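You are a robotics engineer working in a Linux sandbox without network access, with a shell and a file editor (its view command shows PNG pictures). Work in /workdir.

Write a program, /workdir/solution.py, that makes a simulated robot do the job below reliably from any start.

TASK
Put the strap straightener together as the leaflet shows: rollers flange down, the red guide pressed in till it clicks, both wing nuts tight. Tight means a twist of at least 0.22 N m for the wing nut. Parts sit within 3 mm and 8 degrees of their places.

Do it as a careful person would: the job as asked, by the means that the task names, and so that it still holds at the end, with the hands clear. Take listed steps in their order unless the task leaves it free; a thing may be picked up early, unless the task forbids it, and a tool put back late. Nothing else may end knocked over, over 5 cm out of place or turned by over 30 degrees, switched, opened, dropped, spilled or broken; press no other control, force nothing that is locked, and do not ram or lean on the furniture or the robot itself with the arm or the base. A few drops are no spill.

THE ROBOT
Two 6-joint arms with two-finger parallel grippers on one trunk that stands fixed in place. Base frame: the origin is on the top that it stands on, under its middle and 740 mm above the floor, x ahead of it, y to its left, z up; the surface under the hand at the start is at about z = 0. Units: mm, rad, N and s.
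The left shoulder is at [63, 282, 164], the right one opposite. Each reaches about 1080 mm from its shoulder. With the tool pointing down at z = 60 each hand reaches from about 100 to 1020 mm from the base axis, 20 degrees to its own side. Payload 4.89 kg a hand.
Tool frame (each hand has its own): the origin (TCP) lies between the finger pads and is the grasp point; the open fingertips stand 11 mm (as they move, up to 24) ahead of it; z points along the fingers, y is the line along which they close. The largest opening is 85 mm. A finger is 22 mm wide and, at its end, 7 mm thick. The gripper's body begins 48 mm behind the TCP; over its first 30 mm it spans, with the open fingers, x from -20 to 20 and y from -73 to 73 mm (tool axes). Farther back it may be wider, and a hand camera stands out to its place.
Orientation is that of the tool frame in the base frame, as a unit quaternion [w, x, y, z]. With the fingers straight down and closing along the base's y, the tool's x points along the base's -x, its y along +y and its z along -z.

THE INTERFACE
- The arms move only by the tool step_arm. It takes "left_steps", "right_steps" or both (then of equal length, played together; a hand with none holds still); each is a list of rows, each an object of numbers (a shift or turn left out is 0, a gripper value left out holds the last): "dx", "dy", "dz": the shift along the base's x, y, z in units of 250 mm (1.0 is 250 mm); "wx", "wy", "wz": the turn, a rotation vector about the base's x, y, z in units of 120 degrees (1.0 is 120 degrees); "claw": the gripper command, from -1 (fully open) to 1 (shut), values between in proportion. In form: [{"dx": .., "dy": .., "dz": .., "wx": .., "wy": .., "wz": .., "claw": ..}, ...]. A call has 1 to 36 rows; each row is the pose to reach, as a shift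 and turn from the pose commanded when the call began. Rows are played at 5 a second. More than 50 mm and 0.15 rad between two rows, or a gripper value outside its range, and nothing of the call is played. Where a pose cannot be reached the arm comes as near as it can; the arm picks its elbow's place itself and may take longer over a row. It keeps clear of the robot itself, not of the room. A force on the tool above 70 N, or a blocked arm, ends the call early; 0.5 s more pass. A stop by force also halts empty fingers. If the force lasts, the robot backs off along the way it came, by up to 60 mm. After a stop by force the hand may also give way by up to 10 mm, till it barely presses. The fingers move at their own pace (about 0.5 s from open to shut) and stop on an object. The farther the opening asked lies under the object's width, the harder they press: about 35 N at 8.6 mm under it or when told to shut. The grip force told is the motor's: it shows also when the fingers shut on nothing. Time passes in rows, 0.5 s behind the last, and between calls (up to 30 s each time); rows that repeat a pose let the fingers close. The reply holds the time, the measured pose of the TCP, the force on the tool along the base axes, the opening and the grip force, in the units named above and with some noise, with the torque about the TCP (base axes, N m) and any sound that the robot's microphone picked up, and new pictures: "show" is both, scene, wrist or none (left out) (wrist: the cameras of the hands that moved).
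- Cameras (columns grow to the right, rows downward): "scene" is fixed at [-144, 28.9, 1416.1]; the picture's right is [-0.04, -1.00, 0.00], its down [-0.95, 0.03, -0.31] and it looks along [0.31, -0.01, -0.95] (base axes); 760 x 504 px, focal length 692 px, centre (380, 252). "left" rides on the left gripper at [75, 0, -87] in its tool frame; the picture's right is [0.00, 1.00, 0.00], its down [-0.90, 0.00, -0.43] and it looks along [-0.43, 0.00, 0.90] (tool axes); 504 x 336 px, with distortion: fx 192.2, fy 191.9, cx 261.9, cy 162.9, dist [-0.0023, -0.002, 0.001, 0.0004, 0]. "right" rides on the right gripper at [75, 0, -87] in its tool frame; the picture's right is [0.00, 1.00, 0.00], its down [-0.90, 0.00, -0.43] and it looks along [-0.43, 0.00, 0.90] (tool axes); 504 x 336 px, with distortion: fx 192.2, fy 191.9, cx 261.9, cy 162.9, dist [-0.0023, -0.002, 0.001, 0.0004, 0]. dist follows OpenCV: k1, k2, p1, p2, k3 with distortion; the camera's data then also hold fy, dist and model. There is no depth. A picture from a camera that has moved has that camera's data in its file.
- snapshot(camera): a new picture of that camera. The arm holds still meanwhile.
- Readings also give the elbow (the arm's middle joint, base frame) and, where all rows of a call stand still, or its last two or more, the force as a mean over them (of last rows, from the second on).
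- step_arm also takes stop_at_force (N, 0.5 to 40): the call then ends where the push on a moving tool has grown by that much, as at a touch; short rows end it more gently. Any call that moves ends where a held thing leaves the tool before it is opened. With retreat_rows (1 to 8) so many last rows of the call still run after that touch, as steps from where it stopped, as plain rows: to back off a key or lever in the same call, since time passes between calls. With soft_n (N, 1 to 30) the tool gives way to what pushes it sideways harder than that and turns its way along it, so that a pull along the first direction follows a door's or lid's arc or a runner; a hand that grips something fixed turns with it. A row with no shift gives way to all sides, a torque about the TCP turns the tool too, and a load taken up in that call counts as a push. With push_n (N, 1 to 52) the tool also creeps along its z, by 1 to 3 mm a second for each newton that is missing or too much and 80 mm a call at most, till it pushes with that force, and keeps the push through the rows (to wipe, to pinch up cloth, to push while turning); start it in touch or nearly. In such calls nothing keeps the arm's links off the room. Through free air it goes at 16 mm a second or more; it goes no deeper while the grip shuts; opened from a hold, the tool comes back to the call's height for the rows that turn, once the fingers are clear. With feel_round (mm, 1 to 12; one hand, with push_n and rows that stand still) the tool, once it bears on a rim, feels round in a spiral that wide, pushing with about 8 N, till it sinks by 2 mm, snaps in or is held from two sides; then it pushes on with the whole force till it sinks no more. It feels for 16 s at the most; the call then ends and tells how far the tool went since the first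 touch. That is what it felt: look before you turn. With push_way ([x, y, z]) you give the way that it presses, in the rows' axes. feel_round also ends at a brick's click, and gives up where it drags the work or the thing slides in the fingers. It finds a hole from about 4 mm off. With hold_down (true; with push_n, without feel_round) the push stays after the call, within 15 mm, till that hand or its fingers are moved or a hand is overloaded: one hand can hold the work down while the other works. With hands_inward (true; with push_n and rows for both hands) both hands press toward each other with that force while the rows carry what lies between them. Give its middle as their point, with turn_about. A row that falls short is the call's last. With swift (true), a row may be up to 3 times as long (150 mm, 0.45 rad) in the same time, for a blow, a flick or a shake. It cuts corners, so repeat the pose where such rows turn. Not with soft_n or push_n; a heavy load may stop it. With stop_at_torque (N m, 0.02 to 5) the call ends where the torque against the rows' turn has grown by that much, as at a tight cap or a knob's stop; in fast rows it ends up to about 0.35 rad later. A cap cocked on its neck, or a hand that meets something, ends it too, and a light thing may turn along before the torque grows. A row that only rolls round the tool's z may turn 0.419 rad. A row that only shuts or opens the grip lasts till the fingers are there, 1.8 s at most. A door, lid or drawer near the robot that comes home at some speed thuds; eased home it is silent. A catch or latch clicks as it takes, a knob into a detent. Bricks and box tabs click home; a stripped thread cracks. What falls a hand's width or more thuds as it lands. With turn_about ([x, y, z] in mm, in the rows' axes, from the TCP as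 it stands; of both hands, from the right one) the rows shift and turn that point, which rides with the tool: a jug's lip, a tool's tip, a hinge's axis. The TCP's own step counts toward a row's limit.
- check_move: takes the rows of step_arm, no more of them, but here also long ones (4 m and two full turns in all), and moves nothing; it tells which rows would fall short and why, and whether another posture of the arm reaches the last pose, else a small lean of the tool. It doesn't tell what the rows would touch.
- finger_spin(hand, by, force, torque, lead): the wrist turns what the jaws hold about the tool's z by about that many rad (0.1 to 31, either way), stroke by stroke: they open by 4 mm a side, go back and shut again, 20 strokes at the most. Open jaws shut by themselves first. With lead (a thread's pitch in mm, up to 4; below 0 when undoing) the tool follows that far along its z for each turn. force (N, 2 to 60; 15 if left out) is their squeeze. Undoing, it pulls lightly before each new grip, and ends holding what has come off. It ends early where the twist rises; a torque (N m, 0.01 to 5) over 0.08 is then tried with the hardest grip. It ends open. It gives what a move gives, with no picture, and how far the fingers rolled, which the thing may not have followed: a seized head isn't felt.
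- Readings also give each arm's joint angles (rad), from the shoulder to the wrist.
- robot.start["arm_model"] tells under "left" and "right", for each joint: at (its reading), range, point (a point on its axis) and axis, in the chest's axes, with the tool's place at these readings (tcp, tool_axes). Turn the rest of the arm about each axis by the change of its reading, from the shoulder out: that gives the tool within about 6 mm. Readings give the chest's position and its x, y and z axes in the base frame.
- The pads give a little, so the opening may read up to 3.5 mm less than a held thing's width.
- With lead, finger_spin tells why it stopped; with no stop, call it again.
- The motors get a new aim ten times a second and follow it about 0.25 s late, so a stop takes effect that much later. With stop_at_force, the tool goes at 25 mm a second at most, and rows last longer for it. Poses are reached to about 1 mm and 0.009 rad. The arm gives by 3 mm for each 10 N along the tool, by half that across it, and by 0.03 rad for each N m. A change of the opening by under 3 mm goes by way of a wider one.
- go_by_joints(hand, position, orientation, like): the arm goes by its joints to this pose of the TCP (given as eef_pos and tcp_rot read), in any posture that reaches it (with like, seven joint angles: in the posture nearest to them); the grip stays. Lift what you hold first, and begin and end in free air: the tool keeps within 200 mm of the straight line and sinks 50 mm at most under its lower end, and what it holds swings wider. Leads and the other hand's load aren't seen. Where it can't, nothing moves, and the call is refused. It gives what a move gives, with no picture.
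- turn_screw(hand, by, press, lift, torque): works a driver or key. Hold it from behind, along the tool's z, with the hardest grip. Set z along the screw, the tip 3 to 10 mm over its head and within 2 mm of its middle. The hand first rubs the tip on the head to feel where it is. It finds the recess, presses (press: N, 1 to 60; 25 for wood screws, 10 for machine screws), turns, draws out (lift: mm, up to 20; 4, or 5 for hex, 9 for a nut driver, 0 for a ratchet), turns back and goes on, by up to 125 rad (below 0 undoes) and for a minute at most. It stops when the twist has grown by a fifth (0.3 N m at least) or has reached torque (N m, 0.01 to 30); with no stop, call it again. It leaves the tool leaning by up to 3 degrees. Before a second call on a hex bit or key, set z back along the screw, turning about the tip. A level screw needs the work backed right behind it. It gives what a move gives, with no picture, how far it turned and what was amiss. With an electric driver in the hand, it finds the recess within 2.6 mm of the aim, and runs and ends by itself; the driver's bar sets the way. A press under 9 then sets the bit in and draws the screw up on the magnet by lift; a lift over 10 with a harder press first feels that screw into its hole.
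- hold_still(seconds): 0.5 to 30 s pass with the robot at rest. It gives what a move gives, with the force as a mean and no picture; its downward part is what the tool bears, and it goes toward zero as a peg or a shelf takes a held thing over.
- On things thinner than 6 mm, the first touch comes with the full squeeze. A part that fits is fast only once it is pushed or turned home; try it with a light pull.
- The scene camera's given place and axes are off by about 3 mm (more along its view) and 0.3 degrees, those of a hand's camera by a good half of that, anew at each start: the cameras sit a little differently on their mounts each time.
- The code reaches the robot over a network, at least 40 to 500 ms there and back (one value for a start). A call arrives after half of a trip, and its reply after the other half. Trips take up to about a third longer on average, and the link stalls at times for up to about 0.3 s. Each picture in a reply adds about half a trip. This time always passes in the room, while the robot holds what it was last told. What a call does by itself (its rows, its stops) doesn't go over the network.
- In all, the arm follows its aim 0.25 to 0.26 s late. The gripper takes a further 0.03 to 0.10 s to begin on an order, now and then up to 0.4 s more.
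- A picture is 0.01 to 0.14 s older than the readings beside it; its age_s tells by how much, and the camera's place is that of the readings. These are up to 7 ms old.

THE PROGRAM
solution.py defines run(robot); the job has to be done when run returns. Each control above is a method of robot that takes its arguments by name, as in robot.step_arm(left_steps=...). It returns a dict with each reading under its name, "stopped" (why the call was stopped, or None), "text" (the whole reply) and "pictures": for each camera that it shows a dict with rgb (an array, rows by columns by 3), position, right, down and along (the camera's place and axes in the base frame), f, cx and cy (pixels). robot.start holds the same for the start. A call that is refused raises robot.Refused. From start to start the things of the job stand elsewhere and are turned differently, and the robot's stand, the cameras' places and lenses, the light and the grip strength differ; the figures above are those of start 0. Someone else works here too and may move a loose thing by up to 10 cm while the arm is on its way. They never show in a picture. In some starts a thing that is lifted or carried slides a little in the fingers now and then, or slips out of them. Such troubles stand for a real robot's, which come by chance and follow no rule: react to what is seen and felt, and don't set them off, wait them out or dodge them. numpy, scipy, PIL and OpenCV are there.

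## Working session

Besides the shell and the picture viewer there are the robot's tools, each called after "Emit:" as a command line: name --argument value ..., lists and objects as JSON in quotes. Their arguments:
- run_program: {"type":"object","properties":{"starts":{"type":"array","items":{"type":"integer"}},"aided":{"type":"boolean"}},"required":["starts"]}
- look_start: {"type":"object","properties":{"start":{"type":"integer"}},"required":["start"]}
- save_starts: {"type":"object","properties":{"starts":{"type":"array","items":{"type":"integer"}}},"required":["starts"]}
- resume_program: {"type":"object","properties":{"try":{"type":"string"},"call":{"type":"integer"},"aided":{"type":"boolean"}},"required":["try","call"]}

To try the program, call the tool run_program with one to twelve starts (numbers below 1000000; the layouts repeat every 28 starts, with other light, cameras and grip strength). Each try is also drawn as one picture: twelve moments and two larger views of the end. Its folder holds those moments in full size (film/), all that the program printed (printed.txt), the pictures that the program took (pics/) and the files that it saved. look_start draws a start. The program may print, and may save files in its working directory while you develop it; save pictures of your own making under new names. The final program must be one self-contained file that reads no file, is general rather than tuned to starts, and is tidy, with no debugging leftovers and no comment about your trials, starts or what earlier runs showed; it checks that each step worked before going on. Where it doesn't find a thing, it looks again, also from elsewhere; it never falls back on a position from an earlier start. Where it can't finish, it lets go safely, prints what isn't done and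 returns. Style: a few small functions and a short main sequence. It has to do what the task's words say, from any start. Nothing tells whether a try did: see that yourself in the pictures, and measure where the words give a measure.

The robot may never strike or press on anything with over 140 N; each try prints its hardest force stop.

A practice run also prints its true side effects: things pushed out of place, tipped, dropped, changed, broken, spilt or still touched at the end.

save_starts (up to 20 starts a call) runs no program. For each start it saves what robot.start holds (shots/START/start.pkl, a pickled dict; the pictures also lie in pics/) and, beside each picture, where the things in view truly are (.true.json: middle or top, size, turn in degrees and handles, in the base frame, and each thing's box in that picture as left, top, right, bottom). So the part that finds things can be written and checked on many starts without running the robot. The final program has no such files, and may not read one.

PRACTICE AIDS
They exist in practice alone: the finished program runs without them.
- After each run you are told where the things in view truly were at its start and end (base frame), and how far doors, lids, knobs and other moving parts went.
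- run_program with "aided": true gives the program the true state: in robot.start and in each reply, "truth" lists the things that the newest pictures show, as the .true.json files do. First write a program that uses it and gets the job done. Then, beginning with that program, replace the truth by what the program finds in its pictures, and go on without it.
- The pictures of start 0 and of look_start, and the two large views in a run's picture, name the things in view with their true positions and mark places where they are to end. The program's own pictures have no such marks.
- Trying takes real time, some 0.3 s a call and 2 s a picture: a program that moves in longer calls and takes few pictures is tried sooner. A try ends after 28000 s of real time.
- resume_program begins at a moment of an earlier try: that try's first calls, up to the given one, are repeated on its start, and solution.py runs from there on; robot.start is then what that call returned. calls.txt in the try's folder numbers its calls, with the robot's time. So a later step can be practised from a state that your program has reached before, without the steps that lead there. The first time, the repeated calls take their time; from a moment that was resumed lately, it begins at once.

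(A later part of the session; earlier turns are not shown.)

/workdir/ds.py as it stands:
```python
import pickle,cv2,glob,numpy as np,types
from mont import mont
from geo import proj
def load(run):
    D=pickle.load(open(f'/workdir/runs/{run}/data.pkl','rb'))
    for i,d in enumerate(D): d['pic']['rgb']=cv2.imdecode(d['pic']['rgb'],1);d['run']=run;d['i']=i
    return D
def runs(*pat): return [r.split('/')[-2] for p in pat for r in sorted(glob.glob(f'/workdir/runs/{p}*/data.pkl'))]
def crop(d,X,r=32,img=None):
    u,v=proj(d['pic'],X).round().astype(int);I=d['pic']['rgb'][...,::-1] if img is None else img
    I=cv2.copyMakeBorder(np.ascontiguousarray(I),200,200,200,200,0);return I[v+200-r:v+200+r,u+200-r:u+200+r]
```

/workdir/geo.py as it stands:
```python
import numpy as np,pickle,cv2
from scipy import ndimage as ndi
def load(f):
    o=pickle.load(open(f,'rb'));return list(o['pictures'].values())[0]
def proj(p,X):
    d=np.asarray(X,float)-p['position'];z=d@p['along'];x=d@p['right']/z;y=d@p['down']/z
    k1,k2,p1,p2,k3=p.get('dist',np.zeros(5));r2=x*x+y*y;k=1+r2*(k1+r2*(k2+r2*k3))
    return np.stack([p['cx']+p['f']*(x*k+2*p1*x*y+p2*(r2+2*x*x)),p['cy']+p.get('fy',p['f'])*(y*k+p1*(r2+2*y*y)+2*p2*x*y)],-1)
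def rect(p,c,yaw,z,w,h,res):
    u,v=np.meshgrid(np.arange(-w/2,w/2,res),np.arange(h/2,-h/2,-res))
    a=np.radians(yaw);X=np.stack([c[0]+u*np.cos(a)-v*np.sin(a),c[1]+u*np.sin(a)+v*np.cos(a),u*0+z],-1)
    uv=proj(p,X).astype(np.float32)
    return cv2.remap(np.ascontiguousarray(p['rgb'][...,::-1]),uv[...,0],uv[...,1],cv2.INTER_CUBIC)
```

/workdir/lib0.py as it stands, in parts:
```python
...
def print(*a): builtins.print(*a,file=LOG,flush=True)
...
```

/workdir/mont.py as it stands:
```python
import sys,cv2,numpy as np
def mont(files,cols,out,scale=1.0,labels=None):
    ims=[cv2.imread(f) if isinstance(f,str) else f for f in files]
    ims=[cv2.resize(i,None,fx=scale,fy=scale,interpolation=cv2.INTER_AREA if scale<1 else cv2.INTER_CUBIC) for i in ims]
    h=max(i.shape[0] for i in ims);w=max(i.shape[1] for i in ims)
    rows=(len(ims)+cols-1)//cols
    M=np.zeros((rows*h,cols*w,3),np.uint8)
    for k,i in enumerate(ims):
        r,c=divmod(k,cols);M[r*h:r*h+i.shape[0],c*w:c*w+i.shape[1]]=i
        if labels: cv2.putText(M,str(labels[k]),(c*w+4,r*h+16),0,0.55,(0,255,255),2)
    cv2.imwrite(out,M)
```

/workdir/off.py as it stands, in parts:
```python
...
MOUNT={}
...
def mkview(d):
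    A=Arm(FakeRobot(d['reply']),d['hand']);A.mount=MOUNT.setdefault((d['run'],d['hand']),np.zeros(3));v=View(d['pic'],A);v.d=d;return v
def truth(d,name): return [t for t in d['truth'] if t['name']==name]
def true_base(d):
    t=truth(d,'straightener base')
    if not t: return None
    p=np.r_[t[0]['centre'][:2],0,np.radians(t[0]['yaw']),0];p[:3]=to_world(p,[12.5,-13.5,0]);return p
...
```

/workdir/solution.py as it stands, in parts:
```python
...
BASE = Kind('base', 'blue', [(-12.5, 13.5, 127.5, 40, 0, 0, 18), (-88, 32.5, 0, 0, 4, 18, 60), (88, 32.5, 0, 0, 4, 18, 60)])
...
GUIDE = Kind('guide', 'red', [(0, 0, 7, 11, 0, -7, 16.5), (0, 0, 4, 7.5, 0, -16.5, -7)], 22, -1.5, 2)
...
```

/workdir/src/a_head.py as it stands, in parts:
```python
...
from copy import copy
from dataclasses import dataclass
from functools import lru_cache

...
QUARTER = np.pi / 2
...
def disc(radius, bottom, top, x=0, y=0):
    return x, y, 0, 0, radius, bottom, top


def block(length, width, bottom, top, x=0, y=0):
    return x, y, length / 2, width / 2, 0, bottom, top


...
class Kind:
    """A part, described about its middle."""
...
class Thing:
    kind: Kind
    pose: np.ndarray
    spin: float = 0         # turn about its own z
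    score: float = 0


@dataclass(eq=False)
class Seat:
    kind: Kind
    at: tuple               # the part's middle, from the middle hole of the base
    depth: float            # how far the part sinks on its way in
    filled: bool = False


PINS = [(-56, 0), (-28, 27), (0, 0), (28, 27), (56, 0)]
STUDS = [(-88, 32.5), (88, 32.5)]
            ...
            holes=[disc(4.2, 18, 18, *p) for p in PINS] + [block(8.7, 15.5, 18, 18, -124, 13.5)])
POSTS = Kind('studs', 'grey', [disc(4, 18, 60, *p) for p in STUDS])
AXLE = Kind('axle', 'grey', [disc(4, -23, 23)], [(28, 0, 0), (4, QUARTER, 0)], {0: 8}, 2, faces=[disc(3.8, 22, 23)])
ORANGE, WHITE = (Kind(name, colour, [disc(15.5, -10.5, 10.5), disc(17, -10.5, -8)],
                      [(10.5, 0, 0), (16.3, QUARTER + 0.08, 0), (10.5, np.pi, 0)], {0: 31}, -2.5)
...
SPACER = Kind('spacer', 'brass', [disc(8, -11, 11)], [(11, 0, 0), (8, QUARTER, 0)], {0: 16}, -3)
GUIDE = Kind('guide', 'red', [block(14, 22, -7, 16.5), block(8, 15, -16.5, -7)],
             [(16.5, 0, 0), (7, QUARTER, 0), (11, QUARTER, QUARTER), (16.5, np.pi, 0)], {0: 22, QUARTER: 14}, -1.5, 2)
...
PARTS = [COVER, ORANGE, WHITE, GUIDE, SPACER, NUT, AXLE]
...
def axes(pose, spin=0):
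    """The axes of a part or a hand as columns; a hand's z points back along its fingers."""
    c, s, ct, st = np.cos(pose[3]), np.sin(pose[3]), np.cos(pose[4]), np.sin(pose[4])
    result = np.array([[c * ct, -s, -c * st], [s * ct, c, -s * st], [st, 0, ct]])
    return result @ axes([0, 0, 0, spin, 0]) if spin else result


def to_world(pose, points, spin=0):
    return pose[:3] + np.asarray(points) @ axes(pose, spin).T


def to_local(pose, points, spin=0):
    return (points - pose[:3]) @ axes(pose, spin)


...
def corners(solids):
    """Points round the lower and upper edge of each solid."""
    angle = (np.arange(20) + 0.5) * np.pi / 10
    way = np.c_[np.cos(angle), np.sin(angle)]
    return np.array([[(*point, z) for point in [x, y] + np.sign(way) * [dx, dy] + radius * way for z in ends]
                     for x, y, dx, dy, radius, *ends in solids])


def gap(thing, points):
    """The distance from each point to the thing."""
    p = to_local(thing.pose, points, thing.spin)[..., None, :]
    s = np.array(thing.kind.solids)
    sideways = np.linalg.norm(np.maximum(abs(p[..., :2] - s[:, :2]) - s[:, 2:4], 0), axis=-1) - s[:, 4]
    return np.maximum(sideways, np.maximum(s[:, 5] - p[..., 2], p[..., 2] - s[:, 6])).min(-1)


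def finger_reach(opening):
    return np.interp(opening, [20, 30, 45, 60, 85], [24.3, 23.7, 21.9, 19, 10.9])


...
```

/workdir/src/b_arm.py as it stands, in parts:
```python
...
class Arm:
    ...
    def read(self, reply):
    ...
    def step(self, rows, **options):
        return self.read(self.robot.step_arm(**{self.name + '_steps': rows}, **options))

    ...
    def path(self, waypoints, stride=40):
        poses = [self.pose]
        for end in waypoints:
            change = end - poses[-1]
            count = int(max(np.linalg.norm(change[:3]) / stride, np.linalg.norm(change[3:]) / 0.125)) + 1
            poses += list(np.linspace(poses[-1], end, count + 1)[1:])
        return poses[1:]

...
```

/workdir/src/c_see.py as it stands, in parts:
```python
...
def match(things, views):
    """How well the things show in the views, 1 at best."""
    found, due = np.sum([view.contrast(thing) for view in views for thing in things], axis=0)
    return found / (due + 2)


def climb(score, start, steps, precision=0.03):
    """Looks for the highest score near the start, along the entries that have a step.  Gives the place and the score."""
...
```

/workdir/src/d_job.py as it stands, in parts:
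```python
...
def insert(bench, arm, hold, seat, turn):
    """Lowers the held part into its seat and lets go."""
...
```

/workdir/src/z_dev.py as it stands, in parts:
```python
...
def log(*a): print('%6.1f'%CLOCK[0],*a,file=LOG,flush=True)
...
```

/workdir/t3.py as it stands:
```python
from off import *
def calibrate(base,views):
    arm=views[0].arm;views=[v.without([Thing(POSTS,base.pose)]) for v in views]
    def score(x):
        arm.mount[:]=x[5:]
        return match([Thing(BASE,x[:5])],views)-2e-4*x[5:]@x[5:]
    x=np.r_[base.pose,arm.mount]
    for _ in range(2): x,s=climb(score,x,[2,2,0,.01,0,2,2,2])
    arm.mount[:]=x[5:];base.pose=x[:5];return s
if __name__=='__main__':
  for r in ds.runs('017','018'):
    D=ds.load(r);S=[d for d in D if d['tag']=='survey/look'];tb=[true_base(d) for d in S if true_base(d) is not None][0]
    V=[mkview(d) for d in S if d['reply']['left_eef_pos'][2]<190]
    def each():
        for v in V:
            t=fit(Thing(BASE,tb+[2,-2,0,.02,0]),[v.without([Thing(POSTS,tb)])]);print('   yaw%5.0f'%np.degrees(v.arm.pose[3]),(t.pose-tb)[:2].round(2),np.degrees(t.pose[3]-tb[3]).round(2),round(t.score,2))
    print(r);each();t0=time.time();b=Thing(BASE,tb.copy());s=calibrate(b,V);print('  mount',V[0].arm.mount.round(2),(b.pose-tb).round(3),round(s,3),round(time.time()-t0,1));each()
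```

View /workdir/v/a.png

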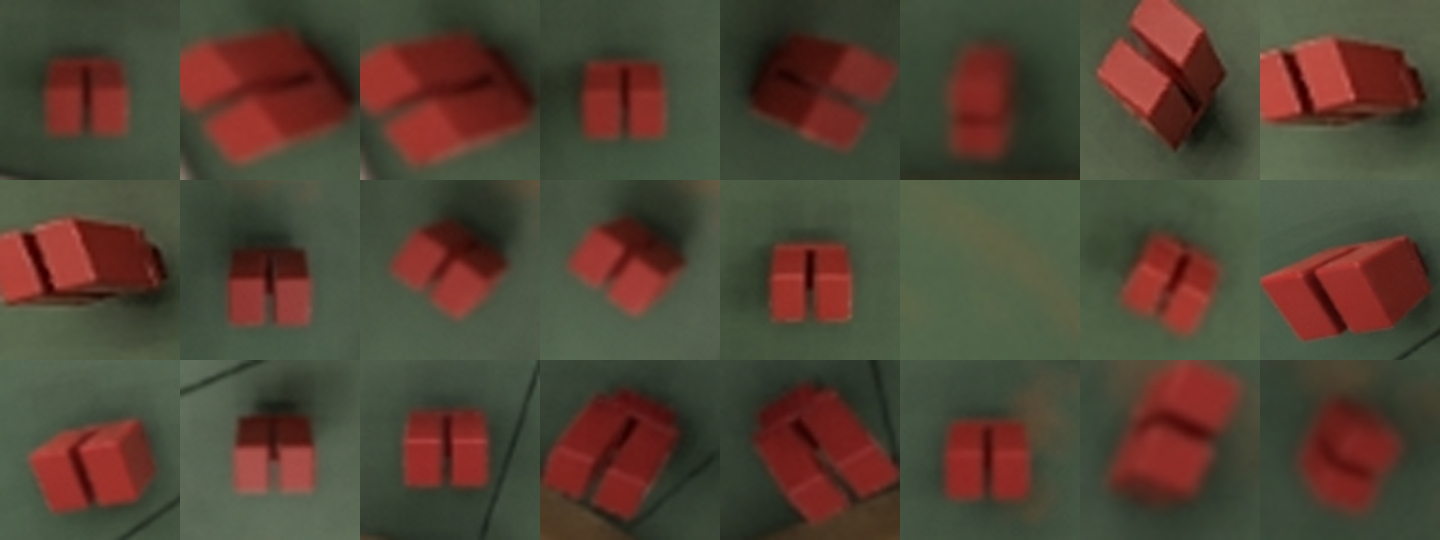

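```bash
cd /workdir; cat > t8.py <<'EOF'
from off import *
from t3 import calibrate
import pickle
sets=[];M={}
for r in ds.runs('017','018','019'):
    D=ds.load(r);S=[d for d in D if d['tag']=='survey/look'];tb=[true_base(d) for d in S if true_base(d) is not None][0]
    V=[mkview(d) for d in S if d['reply']['left_eef_pos'][2]<190];b=Thing(BASE,tb.copy());s=calibrate(b,V);M[r]=(V[0].arm.mount.copy(),b.pose)
    print(r,len(V),round(s,2),V[0].arm.mount.round(1),(b.pose-tb)[:2].round(1))
    c=[]
    for d in D:
        if d['hand']!='left': continue
        for t in truth(d,'strap guide'):
            X=np.array(t['centre']);dist=np.linalg.norm(X-d['pic']['position']);u,v=ds.proj(d['pic'],X)
            if 30<u<470 and 25<v<175 and X[2]<20: c.append((dist,d['i'],X,t['yaw']))
    c=sorted(c,key=lambda a:a[0])[:5]
    if c:
        V=[mkview(D[i]) for _,i,X,_ in c if np.linalg.norm(X-c[0][2])<2]
        for v in V: v.maps={'red':v.maps['red']};v.d=None
        g=fit(Thing(GUIDE,np.r_[c[0][2][:2],16.5,np.radians(c[0][3]),0]),V);sets.append((g,V))
pickle.dump(M,open('mounts.pkl','wb'))
def mk(x): return Kind('g','red',[block(x[0],(x[1]-x[2])/2,x[3],x[4],0,s*(x[1]+x[2])/4) for s in (1,-1)]+[block(x[0],x[1],x[5],x[3]),block(x[6],x[7],-16.5,x[5])],turns=2)
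def sc(x):
    k=mk(x);return np.mean([match([Thing(k,g.pose)],V) for g,V in sets])
x=np.array([14,22,2,-2,16.5,-7,8,15.]);print('old',np.mean([g.score for g,V in sets]),sc(x))
for i in range(2):
    x,s=climb(sc,x,[1,1,1,3,1,2,2,2],.1);print(x.round(1),s)
    for g,V in sets: g.kind=mk(x);fit(g,V)
EOF
time python3 t8.py
```

```text
017_start0 3 0.83 [-1.   0.8  1.2] [ 0.7 -0. ]
018_start15 3 0.86 [ 0.9  1.3 -2.4] [ 1.  -1.1]
018_start23 2 0.93 [ 2.7  0.7 -0.1] [ 0.2 -0.1]
018_start3 2 0.91 [-2.2 -0.6  2.5] [0.3 0. ]
018_start9 3 0.91 [-0.3 -1.1 -0.1] [-0.9 -0.5]
019_start1 3 0.91 [-0.6  0.2 -3.1] [-0.4 -0.9]
019_start10 2 0.88 [ 2.9  0.7 -3.3] [-0.3  1.1]
019_start11 2 0.84 [ 1.5  2.7 -5.1] [0.2 0.8]
019_start12 2 0.85 [ 0.7 -1.4 -2.4] [ 0.5 -0.3]
019_start13 3 0.89 [ 0.7  0.6 -1. ] [-1.   0.4]
019_start19 3 0.91 [ 1.6  2.7 -1.7] [1.3 0.5]
019_start2 3 0.9 [-0.2  1.  -3.1] [-0.4  0.9]
019_start4 3 0.9 [ 1.6 -2.4 -3.3] [-0.1 -0.3]
019_start5 2 0.91 [ 3.2 -1.1 -1.6] [ 0.2 -0.5]
019_start6 3 0.91 [-0.2 -1.2 -1.5] [0.  0.3]
019_start7 3 0.88 [-1.4  0.3 -1.8] [ 0.1 -0.6]
019_start8 3 0.93 [-1.2 -0.3 -1.2] [-1.  -0.2]
old 0.656376730534901 0.6568104846710558
[13.1 21.   1.2  6.3 15.  -6.1  6.2 12.8] 0.77792691538268
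[12.4 20.8  1.5  5.5 15.2 -6.9  6.2 12.7] 0.8237292188091992
real	0m15.440s
user	0m15.434s
sys	0m0.289s
```

```bash
cd /workdir; cat > t9.py <<'EOF'
import ds,sys,numpy as np,pickle
from off import *
for r in ds.runs(*sys.argv[1:]):
    D=pickle.load(open(f'runs/{r}/data.pkl','rb'));seen={};out=[];tb=[true_base(d) for d in D if true_base(d) is not None]
    for d in D:
        for t in d['truth']:
            c=np.array(t['centre']);l=to_local(tb[0],c)
            if t['name']!='straightener base' and (abs(l[0]+12)<130 and abs(l[1]-13)<42 or c[2]>35): continue
            if np.linalg.norm(c-d['reply'][d['hand']+'_eef_pos'])<40: continue
            L=seen.setdefault(t['name'],[])
            for e in L:
                if np.linalg.norm(e[0]-c)<4: e[3]=d['clock'];break
            else: L.append([c,t['yaw'],d['clock'],d['clock']])
    N={'axle':5,'roller':5,'brass spacer':2,'wing nut':2,'brass pin':2,'leaflet':2}
    for n,L in seen.items():
        if len(L)>N.get(n,1): print(r,n,[(e[0][:2].tolist(),e[1],e[2],e[3]) for e in L])
EOF
python3 t9.py 01[2-9]; grep -h "finger_spin\|tighten" runs/01[1-6]*/log.txt | grep rose | cut -c1-330 | head -4
```

```text
Traceback (most recent call last):
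  File "/workdir/t9.py", line 9, in <module>
    if np.linalg.norm(c-d['reply'][d['hand']+'_eef_pos'])<40: continue
                        ~^^^^^^^^^
KeyError: 'reply'
```

```bash
cd /workdir; python3 t9.py 01[5-9]; grep -h "finger_spin\|tighten" runs/01[0-6]*/log.txt | grep rose | cut -c1-330 | head -4
```

```text
(no output)
```

```bash
cd /workdir; ls runs/01[4-6]*/ | head -30; grep -h "rose" runs/01[0-6]*/log.txt | cut -c1-400 | head -4;  ./sm 019 | grep -B1 -A1 "gone" | grep -v "roller\|guide\|gone\|^--" | head; ./sm 01[78] | grep -B1 -A1 "gone" | cut -c1-120| head -30; grep -h "guide" <(./sm 019) | cut -c1-70
```

```text
runs/014_start0/:
calls.txt
data.pkl
film
film.png
log.txt
pics
printed.txt
solution.py

runs/014_start15/:
calls.txt
film
film.png
log.txt
pics
printed.txt
solution.py

runs/014_start25/:
calls.txt
data.pkl
film
film.png
log.txt
pics
printed.txt
solution.py

runs/014_start9/:
l spin [ 277.2 -132.    75. ] err [-0.3  0.   0.4] [ -0.3  -0.2 -11.5] F [1.0, -0.4, 0.9] w 56.5 the twist at the wrist rose to the torque asked for t 431.1
   | fingers rolled: 0.017 | strokes: 2 | stopped: the twist at the wrist rose to the torque asked for
     567.0 TROUBLE fill/pick_up/find not found
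     594.1 TROUBLE fill/pick_up/find/use/park/go the arm fell short
== 019_start13
     538.3 TROUBLE fill/pick_up/find not found
== 019_start2
== 019_start6
349 white roller (147,-238) l y-130 t11 y-123 t11 c2
     356.6 TROUBLE fill/pick_up/refind gone
364 white roller (410,146) l y-87 t11 y-123 t11 c2 [0.6 0.1 -20.4 t0] [0.7 -0.2 -20.5 t0] >? NOSINK
--
457 white roller (385,-323) l y-64 t11 y-123 t11 c2
     463.3 TROUBLE fill/pick_up/refind gone
471 white roller (551,156) l y-47 t11 y-123 t11 c2 [0.7 0.1 -20.1 t0] [0.5 -0.0 -20.6 t0] >? NOSINK
--
253 white roller (257,405) l y3 t-22 y47 t-22 c2
     260.9 TROUBLE fill/pick_up/refind gone
265 white roller (182,850) l y89 t-11 y77 t-11 c2 [-1.4 0.3 -20.7 t0] [-0.9 -0.0 -20.7 t0] >1.4 -0.2 0.1
--
460 guide (81,-85) r y139 t11 y96 t11 c2
     465.9 TROUBLE fill/pick_up/refind gone
477 guide (81,-85) r y139 t11 y97 t11 c2
     483.9 TROUBLE fill/pick_up/refind gone
495 guide (81,-85) r y139 t11 y97 t11 c2
     501.7 TROUBLE fill/pick_up/refind gone
== 018_start3
--
449 white roller (34,-82) l y-207 t11 y-112 t11 c2
     460.7 TROUBLE fill/pick_up/refind gone
466 white roller (449,253) l y-69 t0 y-97 t0 c4 [-0.6 -0.2 -21.9 t0] [-1.2 0.2 -21.8 t1] >-1.0 -1.4 0.1
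--
257 white roller (282,10) r y99 t0 y97 t0 c2
     264.9 TROUBLE fill/pick_up/refind gone
271 white roller (324,140) r y106 t0 y97 t0 c2 [-1.7 -0.3 -21.3 t0] [-1.8 -0.4 -22.0 t1] >-0.7 1.2 0.0
--
357 white roller (181,-243) r y59 t-11 y67 t-11 c2
     367.3 TROUBLE fill/pick_up/refind gone
516 guide (338,-241) r y61 t0 y82 t0 c2
425 guide (298,-348) l y-75 t0 y-90 t0 c2 [-0.1 0.2 -22.2 t0] [] >-1.1
545 guide (380,-228) l y-20 t0 y-77 t0 c2 [-0.2 0.2 -22.0 t0] [] >-0.1
577 guide (43,-231) l y-45 t0 y-90 t0 c2
597 guide (43,-231) l y-45 t0 y-89 t0 c2
480 guide (273,-113) l y-78 t0 y-82 t0 c2
559 guide (273,-113) r y102 t0 y98 t0 c2
520 guide (441,-132) l y73 t0 y95 t0 c2 [-2.0 -0.2 -22.3 t1] [-1.7 -0.
555 guide (404,-270) r y-13 t0 y83 t0 c2 [-0.4 0.5 -21.8 t0] [] >-1.1 
526 guide (157,-151) r y113 t0 y88 t0 c2
542 guide (157,-151) r y113 t0 y88 t0 c2
557 guide (157,-151) r y113 t0 y88 t0 c2
468 guide (298,-179) r y157 t0 y92 t0 c2 [-0.7 0.3 -23.0 t1] [-0.7 0.2
```

```bash
cd /workdir; python3 - <<'EOF'
import pickle,numpy as np,ds
D=pickle.load(open('runs/018_start9/data.pkl','rb'))
print([(i,d['clock'],t['centre'],t['yaw']) for i,d in enumerate(D) for t in d['truth'] if t['name']=='strap guide'][::4])
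for r in ds.runs('01[5-9]'):
    D=pickle.load(open(f'runs/{r}/data.pkl','rb'));S={}
    for d in D:
        for t in d['truth']:
            if t['centre'][2]<20 and t['name'] in('roller','brass spacer','wing nut','strap guide','cover plate','axle holder'): S.setdefault(t['name'],set()).add((round(t['centre'][0]/8),round(t['centre'][1]/8)))
    print(r,{k[:8]:len(v) for k,v in S.items()})
EOF
grep -l "74" runs/0*/printed.txt | head
```

```text
[(0, 12.4, [297.0, -259.0, 17.0], 85.0), (6, 37.6, [297.0, -259.0, 17.0], 85.0), (14, 104.1, [297.0, -259.0, 17.0], 85.0), (22, 183.5, [297.0, -259.0, 17.0], 85.0)]
017_start0 {'roller': 5, 'brass sp': 3, 'cover pl': 1, 'wing nut': 2, 'strap gu': 1, 'axle hol': 1}
018_start15 {'roller': 5, 'brass sp': 2, 'cover pl': 1, 'wing nut': 2, 'strap gu': 1}
018_start23 {'roller': 6, 'brass sp': 2, 'cover pl': 1, 'wing nut': 2, 'strap gu': 1}
018_start3 {'roller': 5, 'brass sp': 2, 'cover pl': 1, 'wing nut': 2}
018_start9 {'roller': 8, 'brass sp': 2, 'cover pl': 1, 'wing nut': 2, 'strap gu': 1}
019_start1 {'roller': 5, 'brass sp': 2, 'cover pl': 1, 'wing nut': 2, 'strap gu': 1}
019_start10 {'roller': 5, 'brass sp': 2, 'cover pl': 1, 'wing nut': 2, 'strap gu': 2, 'axle hol': 1}
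019_start11 {'roller': 5, 'brass sp': 2, 'cover pl': 1, 'wing nut': 4, 'strap gu': 1, 'axle hol': 1}
019_start12 {'roller': 5, 'brass sp': 2, 'cover pl': 1, 'wing nut': 2, 'strap gu': 1, 'axle hol': 1}
019_start13 {'roller': 5, 'brass sp': 2, 'cover pl': 1, 'wing nut': 2}
019_start19 {'roller': 5, 'brass sp': 2, 'cover pl': 1, 'wing nut': 2, 'strap gu': 1}
019_start2 {'roller': 6, 'brass sp': 2, 'cover pl': 1, 'wing nut': 2, 'strap gu': 2, 'axle hol': 2}
019_start4 {'roller': 5, 'brass sp': 4, 'cover pl': 1, 'wing nut': 2, 'strap gu': 1, 'axle hol': 1}
019_start5 {'roller': 5, 'brass sp': 3, 'cover pl': 1, 'wing nut': 2, 'strap gu': 1, 'axle hol': 1}
019_start6 {'roller': 6, 'brass sp': 2, 'cover pl': 1, 'wing nut': 2}
019_start7 {'roller': 6, 'brass sp': 2, 'cover pl': 1, 'wing nut': 2, 'strap gu': 1, 'axle hol': 1}
019_start8 {'roller': 5, 'brass sp': 2, 'cover pl': 1, 'wing nut': 2}
runs/005_start0/printed.txt
runs/006_start2/printed.txt
runs/014_start15/printed.txt
runs/015_start15/printed.txt
```

```bash
cd /workdir; python3 - <<'EOF'
import pickle,numpy as np,ds,glob,os
for r in ds.runs('01[0-9]'):
    D=pickle.load(open(f'runs/{r}/data.pkl','rb'));S={}
    for d in D:
        for t in d['truth'] or []:
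            if t['centre'][2]<20 or 'base' in t['name']:
                L=S.setdefault(t['name'],[]);c=np.array(t['centre'][:2])
                for e in L:
                    if np.linalg.norm(e[0]-c)<10: e[2]=d.get('clock');break
                else: L.append([c,d.get('clock'),d.get('clock'),t['yaw']])
    N={'axle':5,'roller':5,'brass spacer':2,'wing nut':2,'brass pin':2,'leaflet':2}
    for n,L in S.items():
        if len(L)>N.get(n,1): print(r,n,[(e[0].tolist(),*e[1:]) for e in L])
EOF
python3 - <<'EOF'
import os;os.chdir('/workdir');import sys;sys.path.insert(0,'.')
from off import *
D=ds.load('018_start9')
c=[(np.linalg.norm(np.array(t['centre'])-d['pic']['position']),d['i'],d['tag'],t['centre']) for d in D for t in truth(d,'strap guide')];print(sorted(c)[:4])
EOF
```

```text
[(np.float64(359.35425418380675), 6, 'survey/look', [297.0, -259.0, 17.0]), (np.float64(396.82326040694744), 8, 'survey/look', [297.0, -259.0, 17.0]), (np.float64(482.7514888635767), 3, 'survey/look', [297.0, -259.0, 17.0]), (np.float64(505.6506007115981), 10, 'fill/pick_up/look', [297.0, -259.0, 17.0])]
```

```bash
cd /workdir; python3 - <<'EOF'
import sys;sys.path.insert(0,'.')
from off import *
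ims=[]
for r in ds.runs('017','018','019_start2'):
    D=ds.load(r);c=[]
    for d in D:
        for t in truth(d,'strap guide'):
            X=np.array(t['centre']);dist=np.linalg.norm(X-d['pic']['position']);u,v=ds.proj(d['pic'],X)
            if 30<u<470 and 25<v<175 and X[2]<20: c.append((round(dist),d['i'],X.tolist(),round(u),round(v)))
    print(r,sorted(c)[:3])
EOF
grep -n "moved\|74" runs/00[4-9]*/printed.txt runs/01[0-4]*/log.txt 2>/dev/null | grep -i "spacer" | cut -c1-200 | head -5
```

```text
017_start0 [(196, 61, [438.0, -66.0, 17.0], 263, 153), (256, 16, [438.0, -66.0, 17.0], 100, 109), (258, 15, [438.0, -66.0, 17.0], 99, 110)]
018_start15 [(196, 60, [270.0, 246.0, 17.0], 261, 153), (222, 56, [270.0, 246.0, 17.0], 380, 152), (336, 5, [270.0, 246.0, 17.0], 228, 172)]
018_start23 [(200, 32, [81.0, -85.0, 17.0], 208, 37), (257, 35, [81.0, -85.0, 17.0], 122, 104), (258, 34, [81.0, -85.0, 17.0], 120, 105)]
018_start3 []
018_start9 []
019_start2 [(195, 66, [441.0, -132.0, 17.0], 262, 153), (199, 36, [441.0, -132.0, 17.0], 188, 153), (200, 40, [441.0, -132.0, 17.0], 188, 154)]
runs/006_start2/printed.txt:7:{'stopped': None, 'text': 'every row is in reach', 'every row is in reach': '', 'truth': [{'name': 'straightener base', 'centre': [270.0, -37.0, 30.0], 'size': [255.0, 80
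runs/006_start2/printed.txt:8:{'stopped': None, 'text': "right hand would fall short: row 1, 2 (row 1: the arm would meet the robot's body; short by 78.0 mm and 0.0 rad; no clear posture reaches the l
runs/006_start2/printed.txt:9:{'stopped': None, 'text': "right hand would fall short: row 1, 2 (row 1: the arm would meet the robot's body; short by 31.0 mm and 0.0 rad; no clear posture reaches the l
runs/006_start2/printed.txt:10:{'stopped': None, 'text': 'right hand would fall short: row 1, 2 (row 1: joint 6 at its end (1 is at the shoulder); short by 1.0 mm and 0.367 rad; another posture of the
runs/006_start2/printed.txt:11:{'stopped': None, 'text': 'right hand would fall short: row 1, 2 (row 1: joint 3 at its end (1 is at the shoulder); short by 189.0 mm and 0.0 rad; no clear posture reach
```

```bash
cd /workdir; python3 - <<'EOF'
import sys;sys.path.insert(0,'.')
from off import *
D=ds.load('019_start4');c=[]
for d in D:
    for t in truth(d,'strap guide'):
        X=np.array(t['centre']);dist=np.linalg.norm(X-d['pic']['position']);u,v=ds.proj(d['pic'],X)
        if 30<u<470 and 25<v<175 and X[2]<20: c.append((round(dist),d['i'],d['tag'],X.tolist(),round(u),round(v),d['clock']))
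print(sorted(c)[:3])
print([(d['i'],d['clock'],t['centre']) for d in D for t in truth(d,'brass spacer') if t['centre'][2]<20][::3])
EOF
```

```text
[(195, 66, 'fill/pick_up/refind/look', [404.0, -270.0, 17.0], 262, 155, 562.1), (294, 30, 'fill/pick_up/look', [404.0, -270.0, 17.0], 33, 84, 263.2), (302, 53, 'look', [404.0, -270.0, 17.0], 224, 158, 441.2)]
[(0, 13.0, [366.0, -299.0, 11.0]), (2, 20.1, [366.0, -299.0, 11.0]), (3, 23.6, [137.0, -219.0, 11.0]), (5, 30.6, [366.0, -299.0, 11.0]), (6, 35.8, [137.0, -219.0, 11.0]), (8, 50.6, [366.0, -299.0, 11.0]), (11, 74.5, [366.0, -299.0, 11.0]), (14, 103.6, [366.0, -299.0, 11.0]), (16, 120.6, [366.0, -299.0, 11.0]), (17, 127.2, [137.0, -219.0, 11.0]), (20, 156.1, [366.0, -299.0, 11.0]), (23, 195.1, [366.0, -299.0, 11.0]), (24, 211.6, [137.0, -219.0, 11.0]), (27, 235.6, [366.0, -299.0, 11.0]), (28, 247.9, [137.0, -219.0, 11.0]), (30, 263.2, [366.0, -299.0, 11.0]), (33, 293.0, [366.0, -299.0, 11.0]), (34, 293.0, [137.0, -219.0, 11.0]), (36, 308.3, [366.0, -299.0, 11.0]), (38, 321.4, [366.0, -299.0, 11.0]), (39, 339.1, [137.0, -219.0, 11.0]), (41, 346.0, [366.0, -299.0, 11.0]), (42, 351.7, [137.0, -219.0, 11.0]), (45, 374.2, [366.0, -299.0, 11.0]), (47, 397.7, [137.0, -219.0, 11.0]), (49, 411.6, [366.0, -299.0, 11.0]), (50, 426.5, [137.0, -219.0, 11.0]), (53, 441.2, [366.0, -299.0, 11.0]), (56, 463.5, [366.0, -299.0, 11.0]), (58, 484.6, [137.0, -219.0, 11.0]), (60, 498.5, [366.0, -299.0, 11.0]), (63, 533.8, [366.0, -300.0, 11.0])]
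```

```bash
cd /workdir; python3 - <<'EOF'
import sys;sys.path.insert(0,'.')
from off import *
D=ds.load('019_start4');ims=[]
for i in (30,53):
    d=D[i];I=d['pic']['rgb'][...,::-1].copy()
    for t in d['truth']:
        u,v=ds.proj(d['pic'],np.array(t['centre']))
        if abs(u)<999 and abs(v)<999: cv2.circle(I,(int(u),int(v)),3,(0,255,255),1);cv2.putText(I,t['name'][:8],(int(u)+5,int(v)),0,.35,(0,255,255))
    ims.append(I);print(d['pic']['position'],d['pic']['along'],d['reply'][d['hand']+'_eef_pos'])
mont(ims,2,'v/a.png')
EOF
```

```text
[ 154.6 -152.7  119.7] [ 0.0973  0.4218 -0.9014] [172.7, -79.7, 32.3]
[ 271.3 -251.8  287.2] [ 0.4096  0.1314 -0.9027] [343.8, -229.4, 199.4]
```

View /workdir/v/a.png

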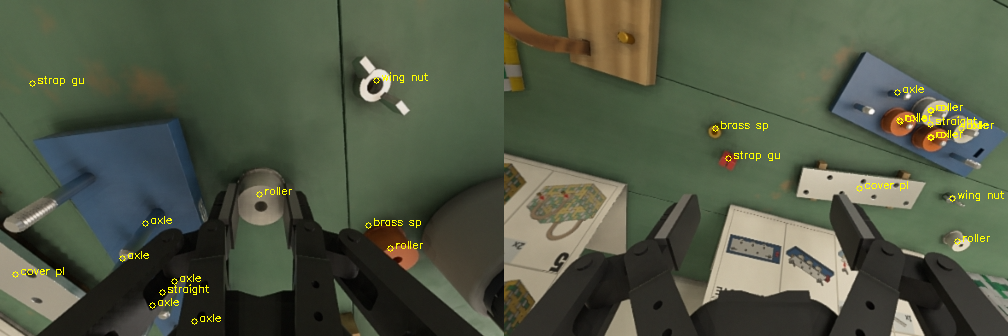

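```bash
cd /workdir; python3 - <<'EOF'
import re
s=open('src/a_head.py').read()
s=s.replace("from dataclasses import dataclass\n","from dataclasses import dataclass, replace\n")
s=s.replace("""    spin: float = 0         # turn about its own z
    score: float = 0
""","""    spin: float = 0         # turn about its own z
    floor: float = 0        # height of what it lies on
    score: float = 0

    @property
    def upright(self):
        return abs(self.pose[4]) < 0.6

    @property
    def lying(self):
        return abs(np.sin(self.pose[4])) > 0.56
""")
s=s.replace("[(28, 0, 0), (4, QUARTER, 0)], {0: 8}","[(10, 0, 0), (4, QUARTER, 0)], {0: 8}")
s=s.replace("GUIDE = Kind('guide', 'red', [block(14, 22, -7, 16.5), block(8, 15, -16.5, -7)],","GUIDE = Kind('guide', 'red', [block(14, 22, -7, 5), block(7.5, 14, -16.5, -7), *(block(14, 10, 5, 16, 0, y) for y in (6, -6))],")
s=s.replace("POSTS = Kind('studs', 'grey', [disc(4, 18, 60, *p) for p in STUDS])\n","POSTS = Kind('studs', 'grey', [disc(4, 18, 60, *p) for p in STUDS])\nFEET = Kind('robot', 'grey', [disc(55, 0, 900), disc(85, 0, 240, 60, 420), disc(85, 0, 240, 60, -420)])\n")
open('src/a_head.py','w').write(s)
EOF
cat > src/c_see.py <<'EOF'


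# ---------------------------------------------------------------- seeing

TINTS = {   # log(red / green) and log(blue / green), with the picture balanced on the table
    'table': [(-0.2, -0.24)], 'grey': [(0.02, -0.11)], 'blue': [(-0.24, 0.18)], 'wood': [(0.2, -0.4), (0.03, -0.34)],
    'orange': [(0.52, -0.5), (0.6, -0.9)], 'red': [(0.9, -0.15)], 'brass': [(0.15, -0.72), (0.05, -1.2), (0.3, -1.1)]}
FLOORS = (0, 18, 45)    # heights of the table, of the base or a holder, and of the mounted parts


def colour_maps(rgb):
    """For each colour, how much each pixel is of it, from 0 to 1."""
    rgb = rgb.astype(np.float32) + 4
    tint = np.log(rgb[..., ::2] / rgb[..., 1:2])
    off = np.linalg.norm(tint - TINTS['table'][0], axis=-1)
    table = off <= max(0.13, np.percentile(off, 1))
    tint += TINTS['table'][0] - np.median(tint[table], axis=0)
    light = rgb.max(-1) / np.median(rgb[..., 1][table])
    lit = np.clip(5 * (light - 0.3), 0, 1)
    away = {name: np.min([np.linalg.norm(tint - np.float32(t), axis=-1) for t in tints], axis=0)
            for name, tints in TINTS.items()}
    around = cv2.morphologyEx(light, cv2.MORPH_CLOSE, np.ones((21, 21)))
    maps = {'hole': np.clip(2.8 * (0.92 - light / around), 0, 1)}
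    for name, own in away.items():
        other = np.min([d for n, d in away.items() if n != name], axis=0)
        maps[name] = np.clip(0.5 + (other - own) / (other + own), 0, 1) * (lit if name == 'grey' else 1)
    return maps


class View:
    """A picture from a hand's camera."""

    def __init__(self, picture, arm):
        self.arm, self.hand_axes, self.place = arm, arm.axes, np.array(picture['position'])
        self.axes = np.array([picture[k] for k in ('right', 'down', 'along')]).T
        self.lens = np.array([[picture['f'], 0, picture['cx']], [0, picture.get('fy', picture['f']), picture['cy']], [0, 0, 1]])
        rgb = cv2.undistort(picture['rgb'], self.lens, np.array(picture.get('dist', [0.0] * 5)))
        self.maps = colour_maps(rgb)
        self.valid = cv2.erode(np.float32(rgb.any(-1)), np.ones((3, 3)), borderValue=0)
        tips = [(x, y * (arm.opening / 2 - 1), -finger_reach(arm.opening) - 2) for x, y in ((-12, 0), (11, -1), (11, 1))]
        (_, row), *sides = self.project(arm.pose[:3] + np.array(tips) @ arm.axes.T).round().astype(int)
        left, right = sorted(side[0] for side in sides)
        self.valid[row:, :left] = self.valid[row:, right:] = self.valid[row + 80:] = 0
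        self.table = cv2.erode(cv2.medianBlur(np.uint8(self.maps['table'] > 0.7), 3), np.ones((3, 3)), borderValue=0)
        self.grounds = np.array([self.maps['table'], np.maximum(self.maps['wood'], self.maps['blue'])]) > 0.5

    @property
    def position(self):
        return self.place + self.hand_axes @ self.arm.mount

    def project(self, points):
        p = (points - self.position) @ (self.axes @ self.lens.T)
        return p[..., :2] / np.maximum(p[..., 2:], 5)

    def on_level(self, pixel, height):
        """Where the ray through the pixel comes to this height."""
        ray = self.axes @ np.linalg.solve(self.lens, [*pixel, 1])
        return self.position + ray * (height - self.position[2]) / min(ray[2], -1e-3)

    def sees_through(self, points):
        """Which of the points have the bare table behind them."""
        pixels = np.clip(self.project(points).round(), 0, np.array(self.table.shape[::-1]) - 1).astype(int)
        return self.table[pixels[..., 1], pixels[..., 0]] > 0

    def draw(self, thing, solids, holes=()):
        """A window round the thing and the share of each pixel in it that the solids cover."""
        shapes = self.project(to_world(thing.pose, corners((*solids, *holes)), thing.spin))
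        low, high = (np.clip(p, 0, self.valid.shape[::-1]).astype(int)
                     for p in (shapes.min((0, 1)) - 6, shapes.max((0, 1)) + 7))
        size = np.maximum(high - low, 0)
        if size.min() < 1:
            return np.s_[:1, :1], np.zeros((1, 1), np.float32)
        fine = np.zeros(size[::-1] * 4, np.uint8)
        for i, shape in enumerate((shapes - low) * 4 + 1.5):
            cv2.fillConvexPoly(fine, cv2.convexHull(np.int32(np.clip(shape, -2e4, 2e4) * 8)), 255 * (i < len(solids)), shift=3)
        cover = cv2.resize(fine, tuple(size), interpolation=cv2.INTER_AREA) / np.float32(255)
        return np.s_[low[1]:high[1], low[0]:high[0]], cover

    def without(self, things):
        """The same view with these things blanked out."""
        view = copy(self)
        view.valid = self.valid.copy()
        for thing in things:
            window, cover = self.draw(thing, thing.kind.solids)
            view.valid[window] *= cv2.dilate(cover, np.ones((3, 3))) == 0
        return view

    def surround(self, thing):
        """The shares of the band round the thing's outline that are table, and wood or base."""
        window, cover = self.draw(thing, thing.kind.solids)
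        inner, outer = (cv2.dilate(cover, np.ones((n, n))) > 0 for n in (3, 9))
        band = (outer & ~inner) * self.valid[window]
        return np.array([(band * ground[window]).sum() for ground in self.grounds]) / max(band.sum(), 50)

    def contrast(self, thing):
        """The contrast found along the thing's outline and holes, and the contrast that there should be."""
        kind = thing.kind
        marks = [(kind.colour, kind.faces, kind.holes) if thing.upright and kind.faces else (kind.colour, kind.solids, ())]
        sums = np.zeros(2)
        for colour, solids, holes in marks + [('hole', kind.holes, ())] * bool(thing.upright and kind.holes):
            window, cover = self.draw(thing, solids, holes)
            weight = (cover - cv2.blur(cover, (9, 9))) * self.valid[window]
            sums += (weight * (self.maps[colour][window] - 0.5)).sum(), (weight * (cover - 0.5)).sum()
        return sums


def match(thing, views, doubt=2):
    """How well the thing shows in the views, 1 at best.  Doubt counts against small or hidden things."""
    found, due = sum((view.contrast(thing) for view in views), np.zeros(2))
    return found / (due + doubt)


def climb(score, start, steps, precision=0.03):
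    """Looks for the highest score near the start, along the entries that have a step.  Gives the place and the score."""
    ways = np.diag(steps)[np.nonzero(steps)]
    simplex = np.vstack([np.zeros(len(ways)), np.eye(len(ways))]) - 0.2
    best = minimize(lambda x: -score(start + x @ ways), simplex[0], method='Nelder-Mead',
                    options=dict(initial_simplex=simplex, xatol=precision, fatol=1))
    return start + best.x @ ways, -best.fun


def fit(thing, views, precision=0.03, pull=0):
    """The thing, shifted and turned to where it matches the views best.  Pull holds it near where it is."""
    reach = np.abs(corners(tuple(thing.kind.solids))).max()
    steps = np.array([3, 3, 0, 3 / reach if thing.lying or thing.kind.turns <= 2 else 0, 0])

    def score(pose):
        return match(replace(thing, pose=pose), views) - pull * np.linalg.norm((pose - thing.pose)[:4] * [1, 1, 0, reach])
    pose, best = climb(score, thing.pose, steps, precision)
    return replace(thing, pose=pose, score=best)


def patches(colour, view):
    """The middle and the area in the picture, and the direction on the table, of each patch of this colour."""
    mask = cv2.morphologyEx(np.uint8(view.maps[colour] * view.valid > 0.55), cv2.MORPH_CLOSE, np.ones((2, 2)))
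    _, labels, stats, middles = cv2.connectedComponentsWithStats(mask)
    for index in np.flatnonzero(stats[1:, 4] >= 5) + 1:
        along = np.linalg.eigh(np.cov(np.nonzero(labels == index)[::-1]))[1][:, 1]
        x, y, _ = view.on_level(middles[index] + along, 0) - view.on_level(middles[index], 0)
        yield middles[index], stats[index, 4], np.arctan2(y, x)


def guesses(kind, view, middle, area, direction):
    """The ways in which a part of this kind could lie where the patch is."""
    for floor in FLOORS:
        for height, tilt, spin in kind.rests:
            faces = kind.faces if kind.faces and not tilt else None
            place = view.on_level(middle, floor + height + (faces[0][6] if faces else 0))[:2]
            thing = Thing(kind, np.r_[place, floor + height, direction, tilt], spin, floor)
            if np.linalg.norm(place - view.place[:2]) > 1.5 * view.place[2] or lowest(thing) < -1:
                continue
            if not 0.3 < area / (view.draw(thing, faces or kind.solids)[1].sum() + 1) < 2:
                continue
            count = 24 if thing.lying else 24 // kind.turns
            turned = [replace(thing, pose=thing.pose + [0, 0, 0, k * np.pi / 12, 0]) for k in range(count)]
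            yield from sorted(turned, key=lambda t: -match(t, [view]))[:2]


def stands_free(thing, view):
    table, stand = view.surround(thing)
    return table + stand > 0.75 and (stand if thing.floor else table) > 0.3


def likelihood(thing):
    """Parts mostly stand upright on the table, and axles in their holder."""
    usual = thing.kind.rests[0][0] + FLOORS[thing.kind is AXLE]
    return (1 if thing.upright else 0.88) * (1 if abs(thing.pose[2] - usual) < 8 else 0.93)


def detect(kinds, views):
    """The things of these kinds that the views agree on."""
    found = []
    for view in views:
        for kind in kinds:
            for patch in patches(kind.colour, view):
                ways = [fit(way, [view], 0.2) for way in guesses(kind, view, *patch) if view.surround(way).sum() > 0.5]
                ways = [way for way in ways if way.score > 0.3 and stands_free(way, view)]
                for way in ways:
                    if way.score > 0.8 * max(w.score for w in ways):
                        clear = [v for v in views if v.surround(way).sum() > 0.5]
                        way = fit(way, clear, 0.1)
                        found.append((match(way, clear, 12) * likelihood(way), way))
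    things = []
    for _, thing in sorted(found, key=lambda pair: -pair[0]):
        if match(thing, [v for v in views if v.surround(thing).sum() > 0.5]) > 0.35:
            things.append(thing)
            views = [view.without([thing]) for view in views]
    return things
EOF
python3 - <<'EOF'
s=open('/workdir/src/a_head.py').read()
s=s.replace('''def gap(thing, points):''','''def lowest(thing):
    return to_world(thing.pose, corners(tuple(thing.kind.solids)), thing.spin)[..., 2].min()


def gap(thing, points):''')
open('/workdir/src/a_head.py','w').write(s)
EOF
cat > t4.py <<'EOF'
from off import *
import sys,pickle
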